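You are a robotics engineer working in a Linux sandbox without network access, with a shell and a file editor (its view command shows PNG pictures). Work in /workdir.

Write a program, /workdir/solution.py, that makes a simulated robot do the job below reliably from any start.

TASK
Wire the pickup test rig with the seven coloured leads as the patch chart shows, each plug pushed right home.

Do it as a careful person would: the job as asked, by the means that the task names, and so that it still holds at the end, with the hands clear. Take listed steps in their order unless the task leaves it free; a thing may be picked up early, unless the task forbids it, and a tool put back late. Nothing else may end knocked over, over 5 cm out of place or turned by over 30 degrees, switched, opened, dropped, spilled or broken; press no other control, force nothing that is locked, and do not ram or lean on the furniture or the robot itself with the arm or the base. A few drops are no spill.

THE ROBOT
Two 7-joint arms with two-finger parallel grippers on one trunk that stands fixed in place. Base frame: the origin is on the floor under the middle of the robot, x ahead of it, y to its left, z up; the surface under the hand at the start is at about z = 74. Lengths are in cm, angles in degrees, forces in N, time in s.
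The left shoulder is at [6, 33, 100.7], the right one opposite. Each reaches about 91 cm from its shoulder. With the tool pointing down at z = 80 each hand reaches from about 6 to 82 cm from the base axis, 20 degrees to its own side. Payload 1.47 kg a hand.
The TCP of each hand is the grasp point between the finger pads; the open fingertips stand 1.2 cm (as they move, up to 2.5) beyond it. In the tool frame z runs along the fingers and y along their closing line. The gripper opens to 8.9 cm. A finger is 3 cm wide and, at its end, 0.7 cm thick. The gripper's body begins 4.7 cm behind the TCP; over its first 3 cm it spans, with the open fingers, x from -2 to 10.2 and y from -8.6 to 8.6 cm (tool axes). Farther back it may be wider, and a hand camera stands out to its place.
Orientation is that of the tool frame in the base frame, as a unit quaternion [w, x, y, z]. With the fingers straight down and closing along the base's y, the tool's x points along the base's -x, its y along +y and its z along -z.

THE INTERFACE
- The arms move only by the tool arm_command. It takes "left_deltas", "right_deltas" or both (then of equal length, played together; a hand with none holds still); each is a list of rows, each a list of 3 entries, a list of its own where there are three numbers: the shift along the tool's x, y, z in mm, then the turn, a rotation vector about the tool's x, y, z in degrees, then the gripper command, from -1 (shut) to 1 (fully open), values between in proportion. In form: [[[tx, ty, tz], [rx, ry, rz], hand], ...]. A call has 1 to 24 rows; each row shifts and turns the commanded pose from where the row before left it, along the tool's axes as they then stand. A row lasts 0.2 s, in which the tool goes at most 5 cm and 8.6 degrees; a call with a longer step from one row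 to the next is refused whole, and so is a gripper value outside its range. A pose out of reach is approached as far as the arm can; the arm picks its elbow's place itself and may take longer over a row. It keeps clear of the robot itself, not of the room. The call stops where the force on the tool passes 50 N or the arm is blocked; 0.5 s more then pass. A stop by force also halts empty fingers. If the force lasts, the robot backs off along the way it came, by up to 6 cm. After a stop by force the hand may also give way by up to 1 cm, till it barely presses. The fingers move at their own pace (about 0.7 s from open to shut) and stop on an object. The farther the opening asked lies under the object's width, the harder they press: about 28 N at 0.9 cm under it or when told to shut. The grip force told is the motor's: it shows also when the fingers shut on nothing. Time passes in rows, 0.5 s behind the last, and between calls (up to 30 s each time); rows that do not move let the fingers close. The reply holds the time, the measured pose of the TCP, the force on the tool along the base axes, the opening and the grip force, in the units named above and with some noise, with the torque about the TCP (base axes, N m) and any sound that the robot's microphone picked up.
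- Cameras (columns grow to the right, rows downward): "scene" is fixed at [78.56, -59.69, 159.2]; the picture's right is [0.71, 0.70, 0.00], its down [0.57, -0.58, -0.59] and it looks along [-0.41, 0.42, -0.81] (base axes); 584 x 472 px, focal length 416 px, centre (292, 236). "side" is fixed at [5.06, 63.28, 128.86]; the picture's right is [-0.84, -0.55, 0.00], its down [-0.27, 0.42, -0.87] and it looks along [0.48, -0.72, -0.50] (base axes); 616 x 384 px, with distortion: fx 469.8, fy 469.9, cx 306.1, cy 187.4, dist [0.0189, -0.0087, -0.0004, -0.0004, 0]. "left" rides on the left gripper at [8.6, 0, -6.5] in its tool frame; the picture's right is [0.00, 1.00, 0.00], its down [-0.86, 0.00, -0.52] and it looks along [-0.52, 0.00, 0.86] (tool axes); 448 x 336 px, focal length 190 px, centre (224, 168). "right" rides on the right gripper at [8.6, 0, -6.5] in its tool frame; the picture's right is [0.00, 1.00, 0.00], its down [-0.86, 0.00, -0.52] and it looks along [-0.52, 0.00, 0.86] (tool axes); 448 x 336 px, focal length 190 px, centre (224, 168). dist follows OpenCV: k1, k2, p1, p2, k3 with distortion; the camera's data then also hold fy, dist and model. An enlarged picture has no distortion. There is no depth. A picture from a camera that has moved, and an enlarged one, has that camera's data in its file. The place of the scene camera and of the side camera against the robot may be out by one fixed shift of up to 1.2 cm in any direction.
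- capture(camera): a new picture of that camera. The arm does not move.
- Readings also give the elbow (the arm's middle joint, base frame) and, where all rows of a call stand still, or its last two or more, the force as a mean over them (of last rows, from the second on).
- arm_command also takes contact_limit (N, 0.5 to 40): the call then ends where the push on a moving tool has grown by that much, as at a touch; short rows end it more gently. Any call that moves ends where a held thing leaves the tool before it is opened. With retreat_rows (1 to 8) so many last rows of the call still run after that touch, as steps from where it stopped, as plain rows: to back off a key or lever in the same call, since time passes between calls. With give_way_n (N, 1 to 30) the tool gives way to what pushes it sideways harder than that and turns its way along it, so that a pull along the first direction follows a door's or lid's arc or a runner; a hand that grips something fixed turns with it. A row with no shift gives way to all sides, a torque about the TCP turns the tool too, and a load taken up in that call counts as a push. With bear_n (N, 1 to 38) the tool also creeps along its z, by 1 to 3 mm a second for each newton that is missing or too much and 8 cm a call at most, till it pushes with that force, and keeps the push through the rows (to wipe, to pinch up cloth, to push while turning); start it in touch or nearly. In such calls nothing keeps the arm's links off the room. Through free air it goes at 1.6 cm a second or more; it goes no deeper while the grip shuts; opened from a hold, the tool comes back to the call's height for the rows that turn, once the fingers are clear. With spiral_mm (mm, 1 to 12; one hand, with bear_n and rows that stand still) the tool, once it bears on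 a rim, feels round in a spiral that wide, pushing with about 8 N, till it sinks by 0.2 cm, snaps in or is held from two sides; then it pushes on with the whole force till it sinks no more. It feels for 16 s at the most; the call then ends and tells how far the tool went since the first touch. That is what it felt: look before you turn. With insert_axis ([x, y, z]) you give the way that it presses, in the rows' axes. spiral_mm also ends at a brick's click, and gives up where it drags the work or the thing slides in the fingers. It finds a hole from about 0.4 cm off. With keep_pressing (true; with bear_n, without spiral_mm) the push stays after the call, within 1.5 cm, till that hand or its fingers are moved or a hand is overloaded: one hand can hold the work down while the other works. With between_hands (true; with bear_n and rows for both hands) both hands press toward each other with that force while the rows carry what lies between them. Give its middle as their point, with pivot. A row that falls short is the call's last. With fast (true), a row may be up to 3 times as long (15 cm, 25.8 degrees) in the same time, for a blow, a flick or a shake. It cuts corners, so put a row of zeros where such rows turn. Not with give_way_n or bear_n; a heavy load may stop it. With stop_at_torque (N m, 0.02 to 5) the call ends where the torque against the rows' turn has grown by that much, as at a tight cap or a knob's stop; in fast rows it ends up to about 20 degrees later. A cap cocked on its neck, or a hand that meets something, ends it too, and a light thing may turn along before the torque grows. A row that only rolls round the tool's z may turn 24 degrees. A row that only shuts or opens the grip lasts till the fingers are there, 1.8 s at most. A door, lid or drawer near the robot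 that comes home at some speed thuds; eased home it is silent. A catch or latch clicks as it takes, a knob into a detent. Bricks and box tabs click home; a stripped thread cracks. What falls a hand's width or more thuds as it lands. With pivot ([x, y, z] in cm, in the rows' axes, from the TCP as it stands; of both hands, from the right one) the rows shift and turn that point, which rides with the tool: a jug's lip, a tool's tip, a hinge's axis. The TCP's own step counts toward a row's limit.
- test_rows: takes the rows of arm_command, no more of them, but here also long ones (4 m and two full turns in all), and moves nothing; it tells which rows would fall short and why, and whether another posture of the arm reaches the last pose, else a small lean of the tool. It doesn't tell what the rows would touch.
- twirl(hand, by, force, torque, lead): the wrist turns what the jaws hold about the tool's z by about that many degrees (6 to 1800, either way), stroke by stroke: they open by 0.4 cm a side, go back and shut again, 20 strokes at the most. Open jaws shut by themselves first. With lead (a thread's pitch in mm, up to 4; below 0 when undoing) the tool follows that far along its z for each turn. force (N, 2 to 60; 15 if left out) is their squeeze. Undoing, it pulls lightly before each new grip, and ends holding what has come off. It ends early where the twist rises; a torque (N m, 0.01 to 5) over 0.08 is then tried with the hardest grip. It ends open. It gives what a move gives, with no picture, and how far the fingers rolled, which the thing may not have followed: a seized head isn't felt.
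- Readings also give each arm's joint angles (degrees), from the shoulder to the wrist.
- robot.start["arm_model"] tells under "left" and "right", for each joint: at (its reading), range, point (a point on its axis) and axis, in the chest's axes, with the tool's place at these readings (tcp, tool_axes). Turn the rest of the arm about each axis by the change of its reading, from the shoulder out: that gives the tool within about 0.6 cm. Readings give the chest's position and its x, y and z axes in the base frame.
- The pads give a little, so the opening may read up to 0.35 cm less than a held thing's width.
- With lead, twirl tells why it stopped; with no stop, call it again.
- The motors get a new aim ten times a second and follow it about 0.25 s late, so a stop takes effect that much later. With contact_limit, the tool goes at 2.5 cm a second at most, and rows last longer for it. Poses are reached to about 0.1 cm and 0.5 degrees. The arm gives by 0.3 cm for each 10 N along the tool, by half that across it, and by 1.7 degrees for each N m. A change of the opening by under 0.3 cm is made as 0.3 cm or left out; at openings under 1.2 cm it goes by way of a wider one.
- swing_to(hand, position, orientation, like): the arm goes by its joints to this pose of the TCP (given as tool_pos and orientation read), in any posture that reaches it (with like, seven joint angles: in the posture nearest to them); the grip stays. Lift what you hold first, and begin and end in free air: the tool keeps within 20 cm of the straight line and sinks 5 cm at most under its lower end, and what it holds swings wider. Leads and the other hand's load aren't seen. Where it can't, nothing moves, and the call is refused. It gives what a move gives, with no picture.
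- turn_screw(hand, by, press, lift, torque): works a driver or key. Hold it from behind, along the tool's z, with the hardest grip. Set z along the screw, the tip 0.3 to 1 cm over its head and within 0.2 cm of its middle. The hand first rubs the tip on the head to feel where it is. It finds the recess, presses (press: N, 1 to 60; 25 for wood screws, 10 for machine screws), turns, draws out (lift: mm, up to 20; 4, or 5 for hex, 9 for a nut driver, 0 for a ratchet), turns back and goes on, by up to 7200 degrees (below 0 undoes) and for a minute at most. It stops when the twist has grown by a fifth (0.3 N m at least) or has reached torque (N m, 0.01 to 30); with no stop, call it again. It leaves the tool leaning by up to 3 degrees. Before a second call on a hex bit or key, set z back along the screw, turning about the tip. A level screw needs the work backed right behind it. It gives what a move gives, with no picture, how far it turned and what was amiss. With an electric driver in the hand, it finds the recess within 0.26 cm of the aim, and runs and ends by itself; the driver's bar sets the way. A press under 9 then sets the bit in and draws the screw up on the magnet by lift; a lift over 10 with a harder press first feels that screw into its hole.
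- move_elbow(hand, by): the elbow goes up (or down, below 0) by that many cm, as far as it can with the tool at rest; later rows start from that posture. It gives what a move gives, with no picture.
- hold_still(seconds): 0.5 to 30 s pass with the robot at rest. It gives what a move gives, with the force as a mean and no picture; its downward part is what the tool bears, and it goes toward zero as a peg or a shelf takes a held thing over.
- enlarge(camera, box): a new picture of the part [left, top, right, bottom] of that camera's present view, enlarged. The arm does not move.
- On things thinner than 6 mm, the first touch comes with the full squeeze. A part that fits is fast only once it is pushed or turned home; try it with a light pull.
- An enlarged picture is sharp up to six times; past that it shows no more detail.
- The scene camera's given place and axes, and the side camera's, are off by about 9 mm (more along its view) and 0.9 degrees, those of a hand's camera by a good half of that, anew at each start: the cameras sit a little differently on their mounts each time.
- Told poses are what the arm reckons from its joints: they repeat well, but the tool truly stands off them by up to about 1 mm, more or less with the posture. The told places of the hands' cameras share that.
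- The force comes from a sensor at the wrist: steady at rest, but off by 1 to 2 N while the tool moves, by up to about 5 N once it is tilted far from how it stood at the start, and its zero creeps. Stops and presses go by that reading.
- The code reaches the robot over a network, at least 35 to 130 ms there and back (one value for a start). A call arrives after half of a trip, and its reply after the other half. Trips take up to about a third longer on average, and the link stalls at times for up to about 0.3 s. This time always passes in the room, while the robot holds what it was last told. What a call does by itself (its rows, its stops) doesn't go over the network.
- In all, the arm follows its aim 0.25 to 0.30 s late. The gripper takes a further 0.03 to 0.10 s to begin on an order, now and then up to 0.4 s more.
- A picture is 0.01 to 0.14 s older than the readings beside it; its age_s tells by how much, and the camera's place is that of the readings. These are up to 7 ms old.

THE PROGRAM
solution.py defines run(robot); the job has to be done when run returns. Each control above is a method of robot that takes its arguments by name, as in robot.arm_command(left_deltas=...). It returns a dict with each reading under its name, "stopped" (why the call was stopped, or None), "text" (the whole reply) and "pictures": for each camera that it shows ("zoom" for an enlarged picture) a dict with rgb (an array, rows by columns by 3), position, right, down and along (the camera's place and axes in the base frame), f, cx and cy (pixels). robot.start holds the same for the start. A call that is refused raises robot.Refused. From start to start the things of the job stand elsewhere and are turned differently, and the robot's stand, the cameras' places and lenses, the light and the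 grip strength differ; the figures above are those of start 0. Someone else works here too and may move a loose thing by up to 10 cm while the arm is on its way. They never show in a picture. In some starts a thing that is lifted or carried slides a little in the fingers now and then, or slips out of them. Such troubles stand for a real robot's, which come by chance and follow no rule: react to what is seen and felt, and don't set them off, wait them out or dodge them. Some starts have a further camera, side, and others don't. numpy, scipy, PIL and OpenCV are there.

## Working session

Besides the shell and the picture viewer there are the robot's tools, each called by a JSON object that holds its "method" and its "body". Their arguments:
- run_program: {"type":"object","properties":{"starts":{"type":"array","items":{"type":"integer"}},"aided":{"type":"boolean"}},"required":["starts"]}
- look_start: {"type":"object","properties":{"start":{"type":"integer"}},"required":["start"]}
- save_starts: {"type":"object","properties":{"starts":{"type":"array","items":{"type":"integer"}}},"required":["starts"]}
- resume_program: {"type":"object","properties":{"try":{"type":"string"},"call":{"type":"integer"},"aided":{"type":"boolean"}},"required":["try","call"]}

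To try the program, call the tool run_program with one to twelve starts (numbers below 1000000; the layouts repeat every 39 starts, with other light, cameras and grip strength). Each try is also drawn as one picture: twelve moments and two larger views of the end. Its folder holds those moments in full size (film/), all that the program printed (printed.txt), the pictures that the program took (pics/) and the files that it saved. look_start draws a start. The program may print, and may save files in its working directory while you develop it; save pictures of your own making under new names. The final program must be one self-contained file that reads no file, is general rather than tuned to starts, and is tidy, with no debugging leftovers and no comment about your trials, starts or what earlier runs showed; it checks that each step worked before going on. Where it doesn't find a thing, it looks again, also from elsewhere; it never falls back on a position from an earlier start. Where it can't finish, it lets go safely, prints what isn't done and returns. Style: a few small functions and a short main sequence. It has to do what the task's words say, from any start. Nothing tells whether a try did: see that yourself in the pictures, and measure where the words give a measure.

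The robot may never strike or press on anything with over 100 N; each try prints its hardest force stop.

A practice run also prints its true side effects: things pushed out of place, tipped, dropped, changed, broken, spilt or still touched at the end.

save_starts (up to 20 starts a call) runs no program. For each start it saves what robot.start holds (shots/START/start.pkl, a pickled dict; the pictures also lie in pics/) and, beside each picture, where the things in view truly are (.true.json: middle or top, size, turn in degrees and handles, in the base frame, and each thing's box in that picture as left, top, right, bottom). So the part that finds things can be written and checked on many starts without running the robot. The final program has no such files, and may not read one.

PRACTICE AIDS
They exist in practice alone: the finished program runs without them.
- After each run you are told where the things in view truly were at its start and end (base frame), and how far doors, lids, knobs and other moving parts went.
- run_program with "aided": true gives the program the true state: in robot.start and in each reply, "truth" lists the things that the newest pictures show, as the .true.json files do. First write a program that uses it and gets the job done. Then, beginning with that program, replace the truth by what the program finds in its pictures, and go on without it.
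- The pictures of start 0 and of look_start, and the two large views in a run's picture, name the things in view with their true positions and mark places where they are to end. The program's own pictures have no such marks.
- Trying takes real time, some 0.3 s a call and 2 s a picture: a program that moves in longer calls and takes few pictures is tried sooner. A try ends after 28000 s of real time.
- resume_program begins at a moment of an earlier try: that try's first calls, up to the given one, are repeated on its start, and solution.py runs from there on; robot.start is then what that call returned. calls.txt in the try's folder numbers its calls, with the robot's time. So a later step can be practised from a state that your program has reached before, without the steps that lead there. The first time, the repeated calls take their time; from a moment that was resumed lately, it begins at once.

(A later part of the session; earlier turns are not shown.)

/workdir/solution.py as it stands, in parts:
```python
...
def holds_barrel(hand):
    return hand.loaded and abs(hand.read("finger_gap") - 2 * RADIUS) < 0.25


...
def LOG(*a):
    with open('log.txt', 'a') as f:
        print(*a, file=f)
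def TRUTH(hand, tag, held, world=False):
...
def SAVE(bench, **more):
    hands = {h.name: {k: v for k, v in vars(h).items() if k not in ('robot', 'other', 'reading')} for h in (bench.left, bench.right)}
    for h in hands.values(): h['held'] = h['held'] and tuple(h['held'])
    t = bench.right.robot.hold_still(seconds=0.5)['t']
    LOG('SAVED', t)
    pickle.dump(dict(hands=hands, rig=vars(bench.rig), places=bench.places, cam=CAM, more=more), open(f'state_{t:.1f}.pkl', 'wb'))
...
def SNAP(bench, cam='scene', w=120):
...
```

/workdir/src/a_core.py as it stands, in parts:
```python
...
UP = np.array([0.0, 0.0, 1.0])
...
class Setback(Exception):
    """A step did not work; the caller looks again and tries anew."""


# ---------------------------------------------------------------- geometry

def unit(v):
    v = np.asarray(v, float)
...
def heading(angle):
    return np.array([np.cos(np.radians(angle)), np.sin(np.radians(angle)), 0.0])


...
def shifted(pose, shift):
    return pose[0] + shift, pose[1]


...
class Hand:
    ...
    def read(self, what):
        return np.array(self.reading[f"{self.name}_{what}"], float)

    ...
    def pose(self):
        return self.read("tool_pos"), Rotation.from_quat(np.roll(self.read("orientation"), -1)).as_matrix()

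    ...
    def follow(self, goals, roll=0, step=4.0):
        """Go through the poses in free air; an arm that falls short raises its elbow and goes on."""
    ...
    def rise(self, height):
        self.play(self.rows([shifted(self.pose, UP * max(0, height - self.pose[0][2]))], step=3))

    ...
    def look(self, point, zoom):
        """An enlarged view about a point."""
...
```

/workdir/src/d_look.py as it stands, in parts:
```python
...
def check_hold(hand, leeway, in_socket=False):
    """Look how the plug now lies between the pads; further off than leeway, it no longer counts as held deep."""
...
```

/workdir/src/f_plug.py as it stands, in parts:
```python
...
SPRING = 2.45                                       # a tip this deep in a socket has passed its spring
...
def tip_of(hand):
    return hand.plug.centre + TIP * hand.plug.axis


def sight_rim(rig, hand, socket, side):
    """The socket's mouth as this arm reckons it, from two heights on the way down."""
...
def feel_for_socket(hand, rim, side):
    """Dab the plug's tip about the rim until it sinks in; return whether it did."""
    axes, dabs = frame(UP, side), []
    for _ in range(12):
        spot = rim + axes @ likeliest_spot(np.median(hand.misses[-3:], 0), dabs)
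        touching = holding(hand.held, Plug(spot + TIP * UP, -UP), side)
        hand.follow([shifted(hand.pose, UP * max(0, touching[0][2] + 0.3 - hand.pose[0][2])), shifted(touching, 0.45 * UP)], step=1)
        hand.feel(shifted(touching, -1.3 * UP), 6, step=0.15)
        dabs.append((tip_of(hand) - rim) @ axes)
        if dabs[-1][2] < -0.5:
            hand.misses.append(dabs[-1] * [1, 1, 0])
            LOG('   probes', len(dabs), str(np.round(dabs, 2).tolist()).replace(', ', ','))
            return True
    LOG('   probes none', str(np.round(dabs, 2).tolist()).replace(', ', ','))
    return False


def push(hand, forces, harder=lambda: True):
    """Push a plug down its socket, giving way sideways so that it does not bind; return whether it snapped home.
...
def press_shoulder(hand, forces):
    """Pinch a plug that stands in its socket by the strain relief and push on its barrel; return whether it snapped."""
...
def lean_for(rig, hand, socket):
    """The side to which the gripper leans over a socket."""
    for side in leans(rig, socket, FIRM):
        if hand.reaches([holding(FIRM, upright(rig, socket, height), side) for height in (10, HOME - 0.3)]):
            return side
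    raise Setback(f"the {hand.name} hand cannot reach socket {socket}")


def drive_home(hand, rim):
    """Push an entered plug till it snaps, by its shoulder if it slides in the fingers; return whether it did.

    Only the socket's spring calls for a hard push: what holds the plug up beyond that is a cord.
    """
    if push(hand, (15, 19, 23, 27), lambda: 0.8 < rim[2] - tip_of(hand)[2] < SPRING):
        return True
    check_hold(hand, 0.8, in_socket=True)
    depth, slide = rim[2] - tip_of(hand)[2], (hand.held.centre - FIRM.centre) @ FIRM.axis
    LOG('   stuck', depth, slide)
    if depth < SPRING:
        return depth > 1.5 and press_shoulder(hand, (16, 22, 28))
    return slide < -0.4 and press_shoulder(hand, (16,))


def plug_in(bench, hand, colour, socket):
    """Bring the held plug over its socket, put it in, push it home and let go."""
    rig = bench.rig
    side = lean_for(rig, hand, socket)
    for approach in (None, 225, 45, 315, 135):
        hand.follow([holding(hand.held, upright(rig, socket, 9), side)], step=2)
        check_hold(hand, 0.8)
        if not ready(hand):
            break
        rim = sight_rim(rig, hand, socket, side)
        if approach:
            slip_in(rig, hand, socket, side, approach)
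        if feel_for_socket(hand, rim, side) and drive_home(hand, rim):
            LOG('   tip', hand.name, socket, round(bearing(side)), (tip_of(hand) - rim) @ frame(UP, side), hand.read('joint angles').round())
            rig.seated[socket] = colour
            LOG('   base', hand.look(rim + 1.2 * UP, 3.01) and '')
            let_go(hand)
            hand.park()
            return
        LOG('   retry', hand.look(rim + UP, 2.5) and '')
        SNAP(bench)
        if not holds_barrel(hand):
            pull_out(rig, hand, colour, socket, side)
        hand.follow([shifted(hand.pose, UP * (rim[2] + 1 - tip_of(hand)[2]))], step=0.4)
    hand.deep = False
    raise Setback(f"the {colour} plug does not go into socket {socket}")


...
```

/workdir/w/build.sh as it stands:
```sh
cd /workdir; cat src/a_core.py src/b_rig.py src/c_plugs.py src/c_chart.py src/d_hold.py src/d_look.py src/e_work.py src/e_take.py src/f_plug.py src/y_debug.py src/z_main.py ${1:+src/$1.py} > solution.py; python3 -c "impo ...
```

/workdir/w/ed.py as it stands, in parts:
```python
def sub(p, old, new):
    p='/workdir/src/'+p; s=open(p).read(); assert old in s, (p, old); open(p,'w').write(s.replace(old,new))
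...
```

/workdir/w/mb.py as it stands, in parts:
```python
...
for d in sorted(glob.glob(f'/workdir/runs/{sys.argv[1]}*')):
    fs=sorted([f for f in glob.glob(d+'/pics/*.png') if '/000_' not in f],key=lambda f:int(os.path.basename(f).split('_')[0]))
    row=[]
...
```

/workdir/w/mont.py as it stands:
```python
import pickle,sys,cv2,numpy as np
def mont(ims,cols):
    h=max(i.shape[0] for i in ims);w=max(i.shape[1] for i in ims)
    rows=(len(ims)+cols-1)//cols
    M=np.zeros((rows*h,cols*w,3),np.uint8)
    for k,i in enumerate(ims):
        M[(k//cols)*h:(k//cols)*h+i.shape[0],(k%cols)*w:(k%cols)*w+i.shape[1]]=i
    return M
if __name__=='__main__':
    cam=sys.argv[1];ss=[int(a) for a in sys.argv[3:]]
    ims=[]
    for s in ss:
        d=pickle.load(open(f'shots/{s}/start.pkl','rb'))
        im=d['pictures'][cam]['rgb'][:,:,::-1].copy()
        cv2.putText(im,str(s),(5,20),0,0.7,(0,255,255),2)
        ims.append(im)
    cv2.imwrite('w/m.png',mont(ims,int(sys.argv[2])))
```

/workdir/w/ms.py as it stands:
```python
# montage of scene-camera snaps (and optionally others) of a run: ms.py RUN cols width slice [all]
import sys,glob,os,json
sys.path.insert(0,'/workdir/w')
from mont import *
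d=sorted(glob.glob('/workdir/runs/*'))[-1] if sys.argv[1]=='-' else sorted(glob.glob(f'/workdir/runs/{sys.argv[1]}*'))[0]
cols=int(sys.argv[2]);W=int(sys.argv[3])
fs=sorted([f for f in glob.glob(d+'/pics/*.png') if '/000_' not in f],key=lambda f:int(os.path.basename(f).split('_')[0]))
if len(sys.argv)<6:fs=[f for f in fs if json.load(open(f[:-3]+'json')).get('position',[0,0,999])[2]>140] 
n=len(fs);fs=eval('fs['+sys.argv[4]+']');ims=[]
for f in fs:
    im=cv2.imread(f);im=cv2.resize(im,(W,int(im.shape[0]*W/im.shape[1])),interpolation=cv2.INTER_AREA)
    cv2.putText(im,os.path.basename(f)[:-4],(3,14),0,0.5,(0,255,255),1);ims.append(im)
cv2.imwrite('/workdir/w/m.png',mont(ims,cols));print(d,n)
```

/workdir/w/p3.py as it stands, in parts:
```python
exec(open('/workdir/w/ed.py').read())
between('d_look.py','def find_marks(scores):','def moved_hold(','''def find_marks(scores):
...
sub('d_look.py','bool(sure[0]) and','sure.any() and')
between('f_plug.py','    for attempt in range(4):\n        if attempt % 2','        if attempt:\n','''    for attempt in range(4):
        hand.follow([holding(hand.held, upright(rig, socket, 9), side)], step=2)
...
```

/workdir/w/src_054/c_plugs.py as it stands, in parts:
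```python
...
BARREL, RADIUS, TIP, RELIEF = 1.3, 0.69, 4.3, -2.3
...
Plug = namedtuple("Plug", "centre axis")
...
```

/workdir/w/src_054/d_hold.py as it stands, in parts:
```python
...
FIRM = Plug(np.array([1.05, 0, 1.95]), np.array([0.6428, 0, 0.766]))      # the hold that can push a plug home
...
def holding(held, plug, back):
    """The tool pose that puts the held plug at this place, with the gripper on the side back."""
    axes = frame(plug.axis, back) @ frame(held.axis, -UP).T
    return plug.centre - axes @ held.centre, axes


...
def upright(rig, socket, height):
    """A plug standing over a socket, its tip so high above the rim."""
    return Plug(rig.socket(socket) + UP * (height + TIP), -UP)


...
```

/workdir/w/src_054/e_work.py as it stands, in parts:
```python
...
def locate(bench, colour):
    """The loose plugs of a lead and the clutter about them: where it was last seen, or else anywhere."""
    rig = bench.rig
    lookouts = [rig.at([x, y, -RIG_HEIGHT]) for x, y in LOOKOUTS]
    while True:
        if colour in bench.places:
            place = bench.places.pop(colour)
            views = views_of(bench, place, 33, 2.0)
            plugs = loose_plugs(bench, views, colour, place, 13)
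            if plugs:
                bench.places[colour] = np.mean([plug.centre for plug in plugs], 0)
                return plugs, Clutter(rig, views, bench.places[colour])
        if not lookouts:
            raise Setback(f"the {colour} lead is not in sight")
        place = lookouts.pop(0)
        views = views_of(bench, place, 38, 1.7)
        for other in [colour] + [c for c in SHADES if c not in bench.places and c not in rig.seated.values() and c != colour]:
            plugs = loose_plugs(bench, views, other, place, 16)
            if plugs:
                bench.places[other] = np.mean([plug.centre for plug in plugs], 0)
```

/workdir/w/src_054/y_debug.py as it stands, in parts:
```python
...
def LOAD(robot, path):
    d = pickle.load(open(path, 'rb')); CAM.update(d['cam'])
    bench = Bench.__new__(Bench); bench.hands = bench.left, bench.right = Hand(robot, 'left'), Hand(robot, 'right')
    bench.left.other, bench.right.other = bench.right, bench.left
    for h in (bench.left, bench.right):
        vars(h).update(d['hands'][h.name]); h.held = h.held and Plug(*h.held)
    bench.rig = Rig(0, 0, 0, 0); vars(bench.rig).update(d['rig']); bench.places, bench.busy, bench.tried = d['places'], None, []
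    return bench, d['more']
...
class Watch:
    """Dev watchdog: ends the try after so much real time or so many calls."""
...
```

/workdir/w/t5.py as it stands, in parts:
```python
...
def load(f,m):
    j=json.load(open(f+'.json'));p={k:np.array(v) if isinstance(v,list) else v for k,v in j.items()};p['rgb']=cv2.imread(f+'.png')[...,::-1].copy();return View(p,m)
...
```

```bash
cd /workdir; python3 - <<'E'
exec(open('/workdir/w/ed.py').read())
sub('a_core.py','''    """A step did not work; the caller looks again and tries anew."""
''','''    """A step did not work; the caller looks again and tries anew."""


class Lost(Setback):
    """A lead shows from none of the places to look from."""
''')
sub('e_work.py','raise Setback(f"the {colour} lead is not in sight")','raise Lost(f"the {colour} lead is not in sight")')
sub('z_main.py','''            SNAP(bench)


def is_empty''','''            SNAP(bench)
            if isinstance(setback, Lost):
                return


def is_empty''')
sub('f_plug.py','''        dabs.append((tip_of(hand) - rim) @ axes)
''','''        if not holds_barrel(hand):
            break
        dabs.append((tip_of(hand) - rim) @ axes)
''')
sub('f_plug.py','''        return depth > 1.5 and press_shoulder(hand, (16, 22, 28))''','''        return (depth > 1.5 or depth > 0.7 and slide < -0.4) and press_shoulder(hand, (16, 22, 28))''')
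E
cat > w/final.py <<'E'
# strip the development lines from src and write the final program
import re,sys,ast,builtins
parts='a_core b_rig c_plugs c_chart d_hold d_look e_work e_take f_plug z_main'.split()
s=''.join(open(f'/workdir/src/{p}.py').read() for p in parts)
drop=re.compile(r'\b(LOG|TRUTH|SNAP|SAVE|Watch)\(|^\s*z = hand\.pose\[0\]\[2\]$')
s='\n'.join(l for l in s.split('\n') if not drop.search(l))
s=re.sub(r'\n{4,}','\n\n\n',s).rstrip('\n')+'\n'
tree=ast.parse(s)
names=[n.id for n in ast.walk(tree) if isinstance(n,ast.Name) and isinstance(n.ctx,ast.Load)]+[n.attr for n in ast.walk(tree) if isinstance(n,ast.Attribute) and isinstance(n.ctx,ast.Load)]
defined=set(dir(builtins))
for n in ast.walk(tree):
    if isinstance(n,(ast.FunctionDef,ast.ClassDef)):
        defined.add(n.name)
        if n.name not in names and not n.name.startswith('__') and n.name!='run': print('unused def',n.name)
    if isinstance(n,ast.Name) and isinstance(n.ctx,ast.Store):
        defined.add(n.id)
        if n.id not in names and n.id!='_': print('unused name',n.id)
    if isinstance(n,ast.arg): defined.add(n.arg)
    if isinstance(n,ast.ExceptHandler) and n.name: defined.add(n.name)
    if isinstance(n,(ast.Import,ast.ImportFrom)):
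        for a in n.names:
            defined.add(a.asname or a.name)
            if (a.asname or a.name) not in names: print('unused import',a.name)
    if isinstance(n,ast.FunctionDef):
        used={m.id for m in ast.walk(n) if isinstance(m,ast.Name) and isinstance(m.ctx,ast.Load)}
        for m in ast.walk(n):
            v=m.id if isinstance(m,ast.Name) and isinstance(m.ctx,ast.Store) else m.arg if isinstance(m,ast.arg) else None
            if v and v not in used and v not in('_','self'): print('unused local',n.name,v)
for n in ast.walk(tree):
    if isinstance(n,ast.Name) and n.id not in defined: print('undefined',n.id,n.lineno)
out=sys.argv[1] if len(sys.argv)>1 else '/workdir/solution.py'
open(out,'w').write(s)
L=s.split('\n');print(len(L),'lines; longest',max(map(len,L)),'; over 120:',sum(len(l)>120 for l in L))
E
python3 w/final.py w/final_try.py; awk 'length>120 {print FNR": "$0}' w/final_try.py
```

```text
unused def wrapped
unused local edge_scores score
unused local edge_scores score
1300 lines; longest 142 ; over 120: 17
446:         maybe = np.maximum(barrel, ramp(strength - 0.4 * light, 0.03, 0.1) * ramp(strength, 0.35, 0.2) * ramp(light, -1.1, -0.8))
519:         if cost < min(0.28, found[0][0] + 0.1) and all(np.linalg.norm(plug.centre - other.centre) > 1.2 for other in plugs):
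562:     for x, y, distance, slant in [(26, -17, 42, 0.6), (20, -17, 40, 0.5), (32, -17, 46, 0.7), (26, -25, 42, 0.8), (26, -9, 42, 0.8)]:
619:         maps = [(view, np.dstack([1 - plug_maps(view, "red")[..., 2], np.ones(view.rgb.shape[:2], np.float32)])) for view in views]
655:                 cost += 1.5 * sum(np.linalg.norm(pose[0] - earlier[0]) < 1.5 and pose[1][:, 2] @ earlier[1][:, 2] > 0.92 for earlier in tried)
679: # The barrel's front edge, its rear edge and the pin's tip: their outlines, and their places along and toward the camera.
792:     views = (hand.look_from(middle, distance, (x, y * side), 1.6, (azimuth * side, 0)) for distance, azimuth, x, y in stations)
843:         for other in [colour] + [c for c in SHADES if c not in bench.places and c not in rig.seated.values() and c != colour]:
878:         while hand.feel(shifted(hand.pose, way * max(distance - (hand.pose[0] - start) @ way, 1)), 5, step=0.3) and detours:
966:     """The plugs that hang near a place, seen from three sides; failing that, once they have had time to settle, from two."""
988:         if min(room(rig, way[0]) + room(rig, pose)) > 1.2 and hand.reaches(way) and (not lift or holder.reaches([lifted])):
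1023:     stopped = bench.left.play(*(hand.rows(waypoints(hand.pose, goal, count=count)) + hand.rest(2) for hand, goal in moves))
1053:     """Where the socket most likely is: a dab on its mouth goes deeper than one beside it, and one in its middle enters."""
1070:         hand.follow([shifted(hand.pose, UP * max(0, touching[0][2] + 0.3 - hand.pose[0][2])), shifted(touching, 0.45 * UP)], step=1)
1125:     hand.follow([shifted(low, out * aside + height * UP) for out, height in ((0, 9), (2.8, 9), (2.8, 0), (-2, 0), (0, 0))], step=1.5)
1218:     """After a setback: hands that still have the lead keep it, unless all is begun afresh; the others get out of the way."""
1273:             or all(view.sample(plug_maps(view, rig.seated[socket], True)[..., 0], barrel).mean() < 0.15 for view in views))
```

```bash
cd /workdir; python3 - <<'E'
import glob,os,json,sys
sys.path.insert(0,'/workdir/w')
from mont import *
ims=[]
for run,sl in (('055_start114',slice(1,5)),('055_start79',slice(0,4)),('050_start66',slice(0,4))):
    d='runs/'+run
    fs=sorted([f for f in glob.glob(d+'/pics/*.png') if '/000_' not in f],key=lambda f:int(os.path.basename(f).split('_')[0]))
    got=[f for f in fs if 474<json.load(open(f[:-3]+'json')).get('f',0)<476]
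    print(run,len(got),[os.path.basename(g) for g in got])
    row=[]
    for f in got[sl]:
        im=cv2.imread(f);cv2.putText(im,run[-3:]+os.path.basename(f)[:-4],(3,14),0,0.5,(0,255,255),1);row.append(im)
    ims+=row+[np.zeros((336,448,3),np.uint8)]*(4-len(row))
cv2.imwrite('w/m.png',mont(ims,4))
E
```

```text
055_start114 16 ['694_zoom.png', '924_zoom.png', '944_zoom.png', '971_zoom.png', '993_zoom.png', '1016_zoom.png', '1073_zoom.png', '1093_zoom.png', '1117_zoom.png', '1138_zoom.png', '1158_zoom.png', '1211_zoom.png', '1231_zoom.png', '1256_zoom.png', '1276_zoom.png', '1296_zoom.png']
055_start79 12 ['1152_zoom.png', '1176_zoom.png', '1196_zoom.png', '1219_zoom.png', '1248_zoom.png', '1365_zoom.png', '1405_zoom.png', '1435_zoom.png', '1454_zoom.png', '1488_zoom.png', '1606_zoom.png', '1625_zoom.png']
050_start66 0 []
```

View /workdir/w/m.png

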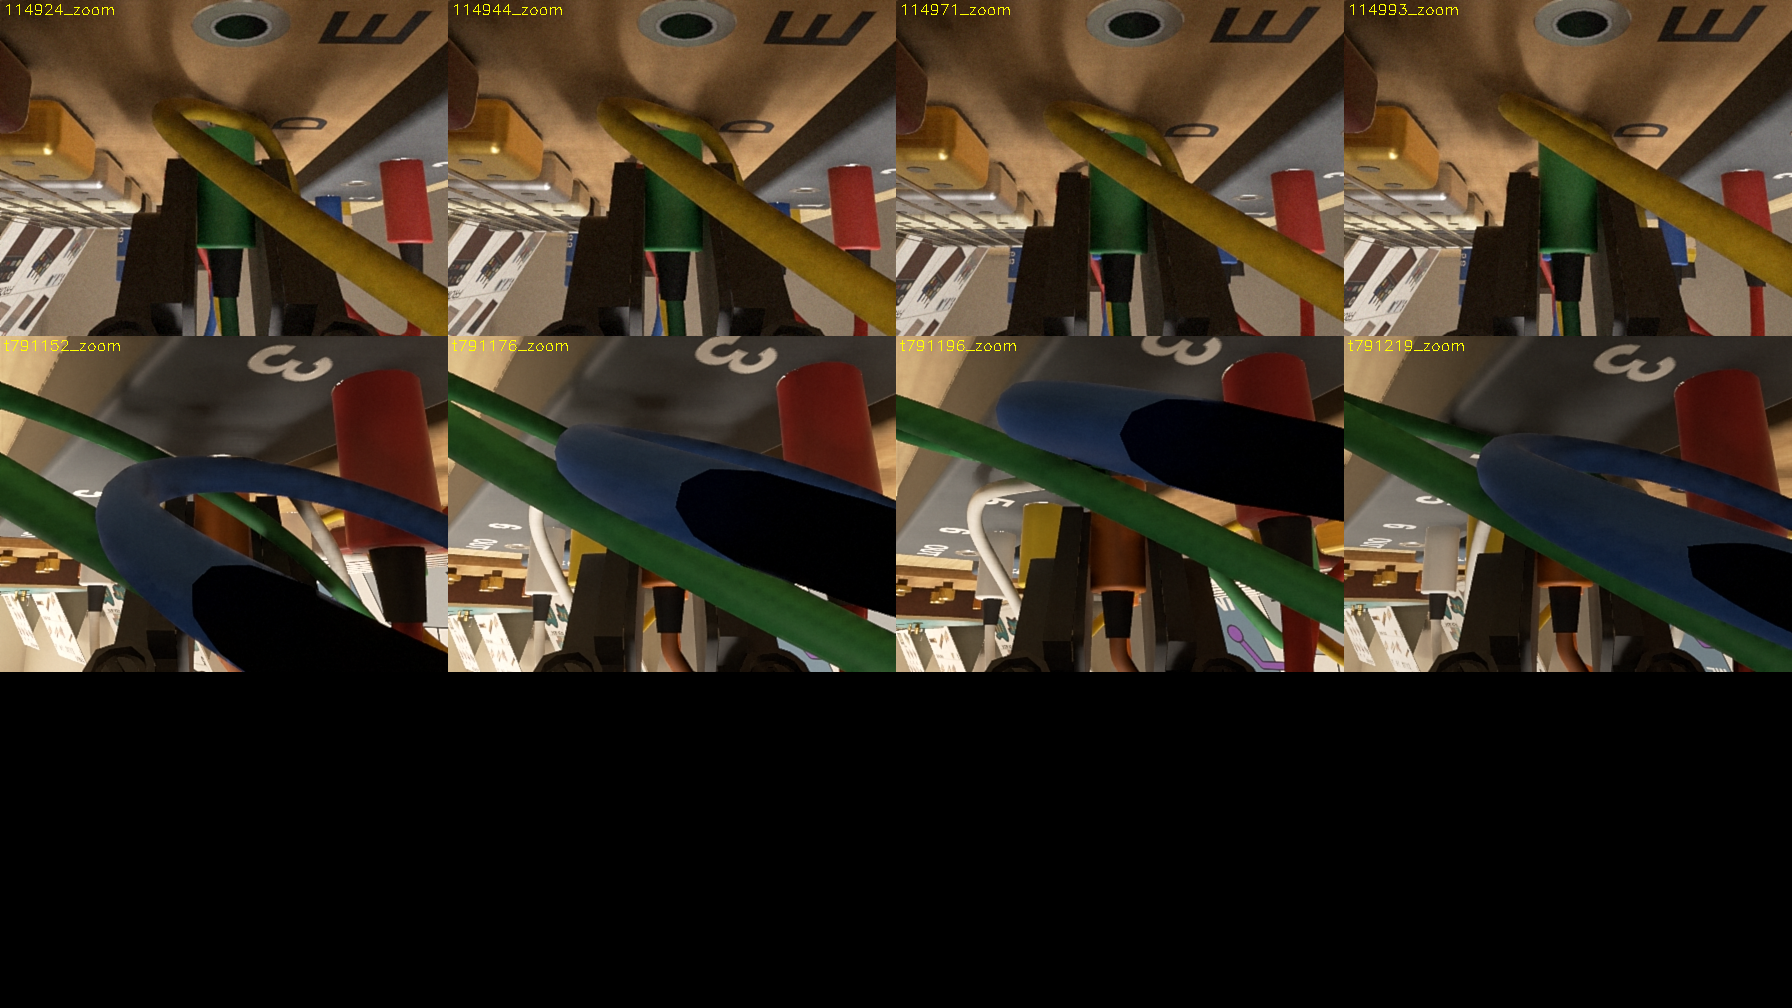

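```bash
cd /workdir; python3 w/ms.py 055_start114 4 440 "2:14"; sed -n '/== white/,/== orange/p' runs/050_start66/log.txt | cut -c1-130 | grep -v "marks\|found"; ls runs/050_start66/*.pkl
```

```text
/workdir/runs/055_start114 36
== white 6 E 07:12:32
SAVED 1078.7
 pick left -0.2 [14.6  16.04 -3.14] [-0.99  0.14  0.  ] [1. 0. 0.] [-0. -0. -1.]
   refit 0.07 [-0.01 -0.04 -0.01] [-0.   -0.01 -0.  ]
 hangs right [ 0.53 -0.98  0.06] [ 0.06  0.08 -1.  ] 90 0
   hold right [-0.12  0.05  0.02  0.12]
 hangs left [ 0.32 -0.35  0.67] [-0.11  0.   -0.99] 90 0
   hold left [-0.19 -0.03  0.   -0.01]
   hold right [-0.11  0.02  0.01  0.05]
   ring 2 [-0.09 -0.05 -0.  ] 0.06 [0.04 0.03 0.  ]
   probes 1 [[-0.11,0.1,-1.15]]
   push 15 -0.88 [-0.1 -0.2 11.6] 1.4 
   push 19 -0.74 [-1.9 -0.4 19.2] 1.4 
   push 23 -0.14 [-1.   0.5 20.8] 1.4 
   push 27 -0.12 [-1.4  0.3 27.4] 1.4 snap
   tip right E -90 [-0.13  0.11 -2.91] [-31.  16.  32. 134.  49.  44.  50.]
   hold left [0.08 0.09 0.04 0.25]
   ring 2 [ 0.04 -0.    0.  ] -0.0 [-0.    0.05 -0.  ]
   probes 2 [[-0.2,-0.03,-0.12],[0.04,-0.12,-1.14]]
   push 15 -0.84 [-0.8  0.7 14.3] 1.36 
   push 19 -1.07 [ 2.6 -3.1 10.4] 1.36 snap
   tip left 6 120 [-0.03 -0.07 -3.05] [ 59.  40.   4. 106.  30.  -6. 150.]
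== orange 4 F 07:15:37
runs/050_start66/state_1078.7.pkl
runs/050_start66/state_1436.9.pkl
runs/050_start66/state_1644.5.pkl
runs/050_start66/state_299.4.pkl
runs/050_start66/state_581.2.pkl
runs/050_start66/state_74.3.pkl
runs/050_start66/state_859.2.pkl
```

View /workdir/w/m.png

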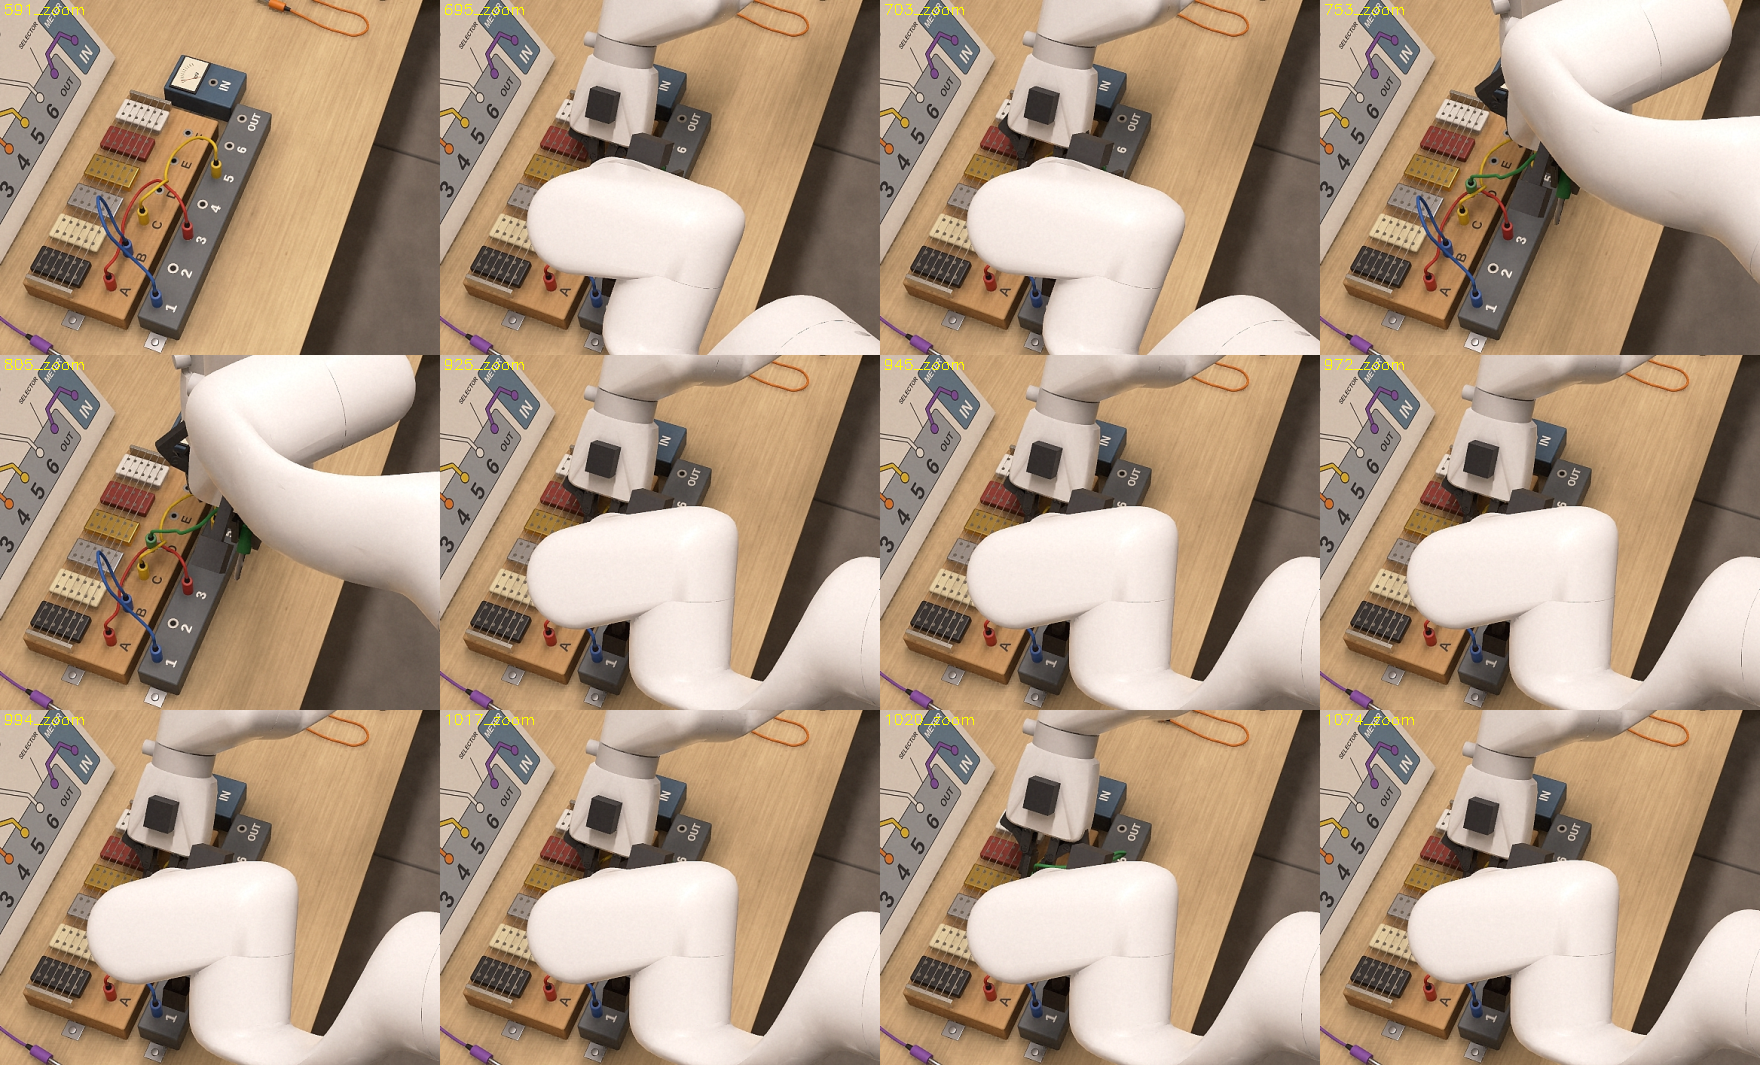

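```bash
cd /workdir; sed -n 896,926p runs/055_start114/calls.txt | tr '\n' ';'; echo; grep -n "" runs/050_start66/calls.txt | awk '$2>1078 && $2<1300' | grep -n "enlarge\|arm_command" | awk '{print $1,$2,$4}' | sed 's/^[0-9]*://' | tr '\n' ';' | cut -c1-2500; cat src/z_r3.py; sed -n 1135,1153p runs/055_start79/calls.txt | tr '\n' ';'
```

```text
896 1496.1 s arm_command;897 1497.5 s arm_command;898 1499.5 s arm_command;899 1501.0 s arm_command;900 1502.9 s arm_command;901 1504.4 s arm_command;902 1507.5 s arm_command;903 1510.3 s arm_command;904 1513.0 s arm_command;905 1515.4 s arm_command;906 1517.9 s arm_command;907 1518.0 s enlarge;908 1518.6 s enlarge;909 1518.7 s enlarge;910 1521.8 s arm_command;911 1523.0 s arm_command;912 1524.9 s arm_command;913 1525.0 s enlarge;914 1526.5 s arm_command;915 1526.6 s enlarge;916 1528.1 s arm_command;917 1528.2 s enlarge;918 1530.0 s arm_command;919 1530.2 s enlarge;920 1535.3 s arm_command;921 1536.8 s arm_command;922 1538.8 s arm_command;923 1540.3 s arm_command;924 1543.8 s arm_command;925 1546.4 s arm_command;926 1549.1 s arm_command;
651:651 1080.2 arm_command;653:653 1083.3 arm_command;654:654 1084.6 arm_command;655:655 1084.7 enlarge;657:657 1088.5 arm_command;658:658 1088.6 enlarge;660:660 1091.8 arm_command;661:661 1091.9 enlarge;662:662 1093.6 arm_command;664:664 1097.1 arm_command;665:665 1097.2 enlarge;667:667 1100.2 arm_command;668:668 1100.3 enlarge;670:670 1103.4 arm_command;671:671 1103.5 enlarge;672:672 1106.3 arm_command;674:674 1111.5 arm_command;676:676 1115.0 arm_command;677:677 1116.3 arm_command;678:678 1116.4 enlarge;680:680 1120.1 arm_command;681:681 1120.2 enlarge;683:683 1124.5 arm_command;684:684 1124.7 enlarge;685:685 1126.4 arm_command;687:687 1130.3 arm_command;688:688 1130.5 enlarge;690:690 1133.4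 arm_command;691:691 1133.5 enlarge;693:693 1136.7 arm_command;694:694 1136.8 enlarge;695:695 1138.6 arm_command;698:698 1143.0 arm_command;699:699 1144.3 arm_command;700:700 1144.4 enlarge;702:702 1148.7 arm_command;703:703 1148.8 enlarge;705:705 1152.0 arm_command;706:706 1152.1 enlarge;707:707 1154.1 arm_command;709:709 1156.4 arm_command;710:710 1156.5 enlarge;713:713 1161.1 arm_command;714:714 1161.2 enlarge;716:716 1166.7 arm_command;717:717 1169.0 arm_command;718:718 1169.1 enlarge;719:719 1171.2 arm_command;721:721 1175.6 arm_command;722:722 1175.7 enlarge;724:724 1178.7 arm_command;725:725 1179.9 arm_command;726:726 1180.0 enlarge;728:728 1182.6 arm_command;729:729 1182.7 enlarge;730:730 1184.0 arm_command;732:732 1186.5 arm_command;733:733 1186.6 enlarge;735:735 1189.6 arm_command;736:736 1189.7 enlarge;738:738 1194.0 arm_command;739:739 1194.2 enlarge;740:740 1196.6 arm_command;742:742 1199.8 arm_command;744:744 1202.5 arm_command;745:745 1202.7 enlarge;747:747 1205.6 arm_command;748:748 1205.7 enlarge;750:750 1210.1 arm_command;751:751 1210.2 enlarge;752:752 1212.3 arm_command;754:754 1216.3 arm_command;755:755 1216.4 enlarge;757:757 1219.4 arm_command;758:758 1219.5 enlarge;760:760 1222.6 arm_command;761:761 1222.7 enlarge;762:762 1225.6 arm_command;765:765 1230.0 arm_command;766:766 1235.5 arm_command;767:767 1236.7 arm_command;769:769 1242.9 arm_command;770:770 1244.2 arm_command;771:771 1244.2 enlarge;772:772 1245.4 arm_command;773:773 1248.0 arm_command;774:774 1249.2 arm_command;775:775 1251.5 arm_command;776:776 1252.8 arm_command;777:777 1258.2 arm_command;778:778 1259.4 arm_command;779:779 1260.7 arm_command;780:780 1261.5 arm_command;782:782 1267.1 arm_command;783:783 1271.8 arm_command;786:786 1276.4 arm_command;787:787 1278.4 arm_command;788:7


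def run(robot):
    bench, _ = LOAD(robot, '/workdir/runs/046_start64/state_748.4.pkl')
    rig, hand = bench.rig, bench.right
    for h in bench.hands:
        h.command, h.held, h.deep = -1, FIRM, True
    side = lean_for(rig, hand, 'D')
    for angle in (180, 225, 270, 315, 0, 45, 135):
        hand.follow([holding(hand.held, upright(rig, 'D', 9), side)], step=2)
        check_hold(hand, 0.8)
        rim = sight_rim(rig, hand, 'D', side)
        low = holding(hand.held, upright(rig, 'D', 0.4), side)
        way = 2.6 * rig.axes @ heading(angle)
        hand.follow([shifted(low, 9 * UP), shifted(low, 9 * UP + way), shifted(low, way), low], step=1.5)
        hand.look(tip_of(hand) + UP, 2)
        ok = feel_for_socket(hand, rim, side) and push(hand, (15, 19, 23, 27), lambda: -2.45 < tip_of(hand)[2] - rim[2] < -1.3)
        LOG('ANGLE', angle, ok, tip_of(hand)[2] - rim[2])
        hand.look(rim + UP, 3)
        hand.follow([shifted(hand.pose, UP * (rim[2] + 1 - tip_of(hand)[2]))], step=0.4)
1135 1929.2 s enlarge;1136 1930.6 s arm_command;1137 1930.8 s enlarge;1138 1932.6 s arm_command;1139 1932.7 s enlarge;1140 1937.8 s arm_command;1141 1939.3 s arm_command;1142 1941.5 s arm_command;1143 1942.9 s arm_command;1144 1945.2 s arm_command;1145 1946.7 s arm_command;1146 1949.7 s arm_command;1147 1952.4 s arm_command;1148 1955.0 s arm_command;1149 1957.5 s arm_command;1150 1959.9 s arm_command;1151 1960.1 s enlarge;1152 1960.3 s enlarge;1153 1960.5 s enlarge;
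```

```bash
cd /workdir; python3 - <<'E'
for run in ('055_start114','055_start79'):
    L=[l.split() for l in open(f'/workdir/runs/{run}/calls.txt')]
    print(run,[L[i][0] for i in range(len(L)-2) if all(L[i+k][3]=='enlarge' for k in range(3))])
E
sed -n 880,900p runs/055_start114/calls.txt | tr '\n' ';'; echo; sed -n 783,830p runs/050_start66/calls.txt | tr '\n' ';' | sed 's/arm_command/a/g'; echo; sed -n 1120,1135p runs/055_start79/calls.txt | tr '\n' ';'; ls runs/055_start79/*.pkl;  grep -n "SAVED\|==" runs/055_start79/log.txt
```

```text
055_start114 ['861', '881', '907', '929', '951', '1007', '1027', '1051', '1071', '1091', '1143', '1163', '1187', '1207', '1227']
055_start79 ['1085', '1108', '1128', '1151', '1363', '1382', '1532', '1551']
880 1475.4 s arm_command;881 1475.5 s enlarge;882 1476.0 s enlarge;883 1476.1 s enlarge;884 1479.2 s arm_command;885 1480.4 s arm_command;886 1482.3 s arm_command;887 1482.4 s enlarge;888 1483.8 s arm_command;889 1483.9 s enlarge;890 1485.4 s arm_command;891 1485.5 s enlarge;892 1487.3 s arm_command;893 1487.5 s enlarge;894 1492.5 s arm_command;895 1494.0 s arm_command;896 1496.1 s arm_command;897 1497.5 s arm_command;898 1499.5 s arm_command;899 1501.0 s arm_command;900 1502.9 s arm_command;
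783 1271.8 s a;784 1273.8 s move_elbow;785 1273.9 s test_rows;786 1276.4 s a;787 1278.4 s a;788 1279.2 s a;789 1280.7 s a;790 1285.3 s a;791 1285.5 s test_rows;792 1289.3 s a;793 1289.4 s enlarge;794 1289.5 s test_rows;795 1292.0 s a;796 1292.1 s enlarge;797 1292.2 s test_rows;798 1296.0 s a;799 1296.2 s enlarge;800 1296.6 s test_rows;801 1297.8 s a;802 1300.0 s a;803 1302.3 s a;804 1303.5 s a;805 1303.7 s enlarge;806 1305.1 s a;807 1305.2 s enlarge;808 1308.0 s a;809 1308.1 s test_rows;810 1311.6 s a;811 1313.6 s a;812 1315.5 s a;813 1316.9 s a;814 1318.4 s a;815 1323.0 s a;816 1323.1 s test_rows;817 1325.6 s a;818 1325.7 s enlarge;819 1325.8 s test_rows;820 1328.2 s a;821 1328.3 s enlarge;822 1328.5 s test_rows;823 1332.3 s a;824 1332.4 s enlarge;825 1332.9 s test_rows;826 1334.2 s a;827 1336.5 s a;828 1338.7 s a;829 1339.9 s a;830 1340.0 s enlarge;
1120 1904.9 s arm_command;1121 1906.3 s arm_command;1122 1909.4 s arm_command;1123 1912.0 s arm_command;1124 1914.7 s arm_command;1125 1917.3 s arm_command;1126 1919.8 s arm_command;1127 1922.2 s arm_command;1128 1922.3 s enlarge;1129 1922.6 s enlarge;1130 1922.7 s enlarge;1131 1925.6 s arm_command;1132 1927.5 s arm_command;1133 1927.7 s enlarge;1134 1929.1 s arm_command;1135 1929.2 s enlarge;runs/055_start79/state_1200.6.pkl
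runs/055_start79/state_1446.3.pkl
runs/055_start79/state_2733.6.pkl
runs/055_start79/state_310.5.pkl
runs/055_start79/state_582.0.pkl
runs/055_start79/state_71.7.pkl
runs/055_start79/state_804.0.pkl
4:== red 3 A 08:32:11
5:SAVED 71.7
42:== blue 1 B 08:35:20
43:SAVED 310.5
87:== yellow 5 C 08:38:55
88:SAVED 582.0
121:== green 2 D 08:41:35
122:SAVED 804.0
161:== white 6 E 08:45:10
162:SAVED 1200.6
196:== orange 4 F 08:48:24
197:SAVED 1446.3
468:== purple OUT IN 09:07:00
469:SAVED 2733.6
```

```bash
cd /workdir; sed -n 830,862p runs/050_start66/calls.txt | tr '\n' ';' | sed 's/arm_command/a/g'; cat > src/z_r4.py <<'E'


CASES = {'114': ('/workdir/runs/055_start114/state_869.5.pkl', 'D', 'right'),
         '66': ('/workdir/runs/050_start66/state_1078.7.pkl', 'E', 'right'),
         '64': ('/workdir/runs/046_start64/state_748.4.pkl', 'D', 'right'),
         '79': ('/workdir/runs/055_start79/state_1446.3.pkl', '4', 'left')}
exec(open('/workdir/w/exp.py').read())

def run(robot):
    robot = Watch(robot, 1500, 900)
    path, socket, name = CASES[CASE]
    bench, _ = LOAD(robot, path)
    rig, hand = bench.rig, getattr(bench, name)
    for h in (bench.hands if name == 'right' else [hand]):
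        h.command, h.held, h.deep = -1, FIRM, True
    if name == 'left':
        rig.seated['F'] = 'orange'
    side = lean_for(rig, hand, socket)
    hand.follow([holding(hand.held, upright(rig, socket, 9), side)], step=2)
    check_hold(hand, 0.8)
    rim = sight_rim(rig, hand, socket, side)
    for tag, lean, way in TRIALS:
        side = rig.axes @ heading(lean)
        at = lambda x, y, h: holding(hand.held, Plug(rim + rig.axes @ [x, y, h + TIP], -UP), side)
        try:
            hand.follow([at(0, 0, 13)], step=2)
            if tag == 'straight':
                hand.look(rim + 4 * UP, 1.3)
            hand.follow([at(*way[0][:2], 13)] + [at(*p) for p in way], step=1.5)
            hand.look(rim + 2 * UP, 1.3)
            ok = feel_for_socket(hand, rim, side) and push(hand, (15, 19, 23), lambda: 0.8 < rim[2] - tip_of(hand)[2] < SPRING)
            LOG('TRIAL', tag, ok, round(rim[2] - tip_of(hand)[2], 2))
            hand.look(rim + 2 * UP, 1.3)
            hand.follow([shifted(hand.pose, UP * (rim[2] + 1 - tip_of(hand)[2]))], step=0.4)
        except Setback as s:
            LOG('TRIAL', tag, s)
            hand.rise(hand.pose[0][2] + 5)
E
cat > w/exp.py <<'E'
CASE = '114'
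h = 0.4
TRIALS = [('straight', -90, [(0, 0, h)]),
          ('runway', -90, [(0, -9, h), (0, 0, h)]),
          ('channel', -90, [(-2.5, -9, h), (-2.5, 0, h), (0, 0, h)]),
          ('far', -90, [(2.5, -9, h), (2.5, 0, h), (0, 0, h)]),
          ('back', -90, [(0, 0, h), (0, -7, h), (0, 0, h)]),
          ('near', -90, [(-6, 0, h), (0, 0, h)]),
          ('over', -90, [(7, 0, 2.6), (2.5, 0, 2.6), (2.5, 0, h), (0, 0, h)]),
          ('lean60', -60, [(0, 0, h)]),
          ('lean120', -120, [(0, 0, h)]),
          ('straight', -90, [(0, 0, h)])]
E
sh w/build.sh z_r4
```

```text
830 1340.0 s enlarge;831 1341.4 s a;832 1341.5 s enlarge;833 1343.9 s a;834 1346.9 s a;835 1347.0 s test_rows;836 1348.7 s a;837 1348.8 s enlarge;838 1350.2 s a;839 1350.3 s enlarge;840 1351.7 s a;841 1351.8 s enlarge;842 1353.7 s a;843 1353.8 s enlarge;844 1355.6 s a;845 1358.7 s a;846 1361.3 s a;847 1364.0 s a;848 1366.6 s a;849 1369.3 s a;850 1371.5 s a;851 1372.6 s a;852 1378.0 s a;853 1380.7 s a;854 1386.1 s a;855 1387.8 s a;856 1390.5 s swing_to;857 1390.6 s test_rows;858 1393.0 s a;859 1393.2 s enlarge;860 1394.6 s a;861 1394.7 s enlarge;862 1396.1 s a;
```

{"method": "resume_program", "body": {"try": "055_start114", "call": 864}}

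```text
start 114: the program ran to its end; ended at 1678 s after 126 calls; force stops 0; side effects: tr green lead a is still touched; tr green lead b is still touched; tr green lead is still touched; picture: runs/056_start114/film.png
truly, at the start (base frame, cm): green patch lead middle [39.7, 21.9, 74.2]; green plug middle [46.5, 29.2, 74.7], turned -56.0 degrees; green plug middle [48.8, 25.8, 74.7], turned -56.0 degrees; red patch lead middle [48.1, 18.9, 74.3]; red plug middle [57.5, 22.3, 74.7], turned -82.0 degrees; red plug middle [58.0, 18.1, 74.7], turned -82.0 degrees; white patch lead middle [78.5, 29.3, 74.3]; white plug middle [68.6, 30.2, 74.7], turned 97.0 degrees; white plug middle [69.1, 26.0, 74.7], turned 97.0 degrees; purple patch lead middle [78.9, 18.3, 74.3]; purple plug middle [69.7, 22.1, 74.7], turned 80.0 degrees; purple plug middle [68.9, 18.0, 74.7], turned 80.0 degrees; blue patch lead middle [41.7, -31.8, 74.3]; blue plug middle [51.7, -31.7, 74.7], turned -101.0 degrees; blue plug middle [50.8, -35.8, 74.7], turned -101.0 degrees; orange patch lead middle [52.4, -47.7, 74.3]
truly, at the end (base frame, cm): green patch lead middle [57.1, -4.9, 92.1]; green plug middle [52.0, 0.6, 94.2], turned 32.0 degrees; green plug middle [64.8, -3.1, 81.0], turned -176.0 degrees; red patch lead middle [63.4, 1.2, 81.1]; red plug middle [58.0, -1.2, 78.1], turned 20.0 degrees; red plug middle [64.2, 8.8, 78.1], turned -169.0 degrees; white patch lead middle [78.5, 29.3, 74.3]; white plug middle [68.6, 30.2, 74.7], turned 97.0 degrees; white plug middle [69.1, 26.0, 74.7], turned 97.0 degrees; purple patch lead middle [78.9, 18.3, 74.3]; purple plug middle [69.7, 22.1, 74.7], turned 80.0 degrees; purple plug middle [68.9, 18.0, 74.7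], turned 80.0 degrees; blue patch lead middle [63.0, 6.1, 87.2]; blue plug middle [64.2, 3.8, 78.1], turned 167.0 degrees; blue plug middle [58.0, 8.8, 78.1], turned 43.0 degrees; orange patch lead middle [52.4, -47.7, 74.3]
```

```bash
cd /workdir; grep -v "marks" runs/056_start114/log.txt | cut -c1-130; python3 w/ms.py 056_start114 5 360 "4:" all
```

```text
   hold right [-0.08  0.13  0.01  0.19]
   ring 2 [-0.19 -0.05  0.  ] 0.15 [ 0.1  -0.09 -0.  ]
   probes 1 [[-0.02,0.0,-1.16]]
   push 15 -0.95 [-2.9 -1.3 13.8] 1.4 
   push 19 -0.73 [-3.5 -0.6 19.6] 1.4 
   last 17 0.0 [-0.4  0.9 16. ] 1.4 
TRIAL straight False 2.82
   probes 1 [[0.01,-0.02,-1.09]]
   push 15 -1.01 [-2.  -0.7 13.9] 1.4 
   push 19 -0.68 [-1.3  0.2 17.7] 1.4 
   last 17 0.0 [-0.6  0.2 17.5] 1.4 
TRIAL runway False 2.76
   probes 1 [[0.0,-0.02,-1.08]]
   push 15 -0.97 [-2.2 -1.1 13.5] 1.37 
   push 19 -1.01 [-3.1 -1.1 18.5] 1.37 snap
   last 17 -0.01 [-2.1 -0.5 17. ] 1.37 snap
TRIAL channel True 3.04
   probes 1 [[-0.02,-0.01,-1.14]]
   push 15 -0.71 [-3.3 -0.2 14.3] 1.37 
   push 19 -0.94 [-4.  -0.3 17.9] 1.37 
   last 17 -0.01 [-1.3  0.8 15.7] 1.37 
TRIAL far False 2.78
   probes 3 [[0.01,-0.01,0.34],[-0.18,-0.05,0.39],[0.25,0.06,-0.97]]
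   push 15 -0.65 [-3.1 -0.7 14.1] 1.37 
   push 19 -1.04 [-2.1  0.4 17.6] 1.37 snap
   last 17 0.0 [-2.   0.3 17.4] 1.37 snap
TRIAL back True 2.64
   off [-0.2  -0.35 -1.24] None [ 6.8 35.3  8.  96.6 48.1 48.7 70.5] [ 27.02 -29.8  121.62]
TRIAL back the right hand did not get there: out of reach
   probes none []
TRIAL near False 0.43
   probes none []
TRIAL over False 1.25
   probes none []
TRIAL lean60 False -0.5
TRIAL lean120 the right hand did not get there: out of reach
   probes none []
TRIAL straight False 1.32
/workdir/runs/056_start114 24
```

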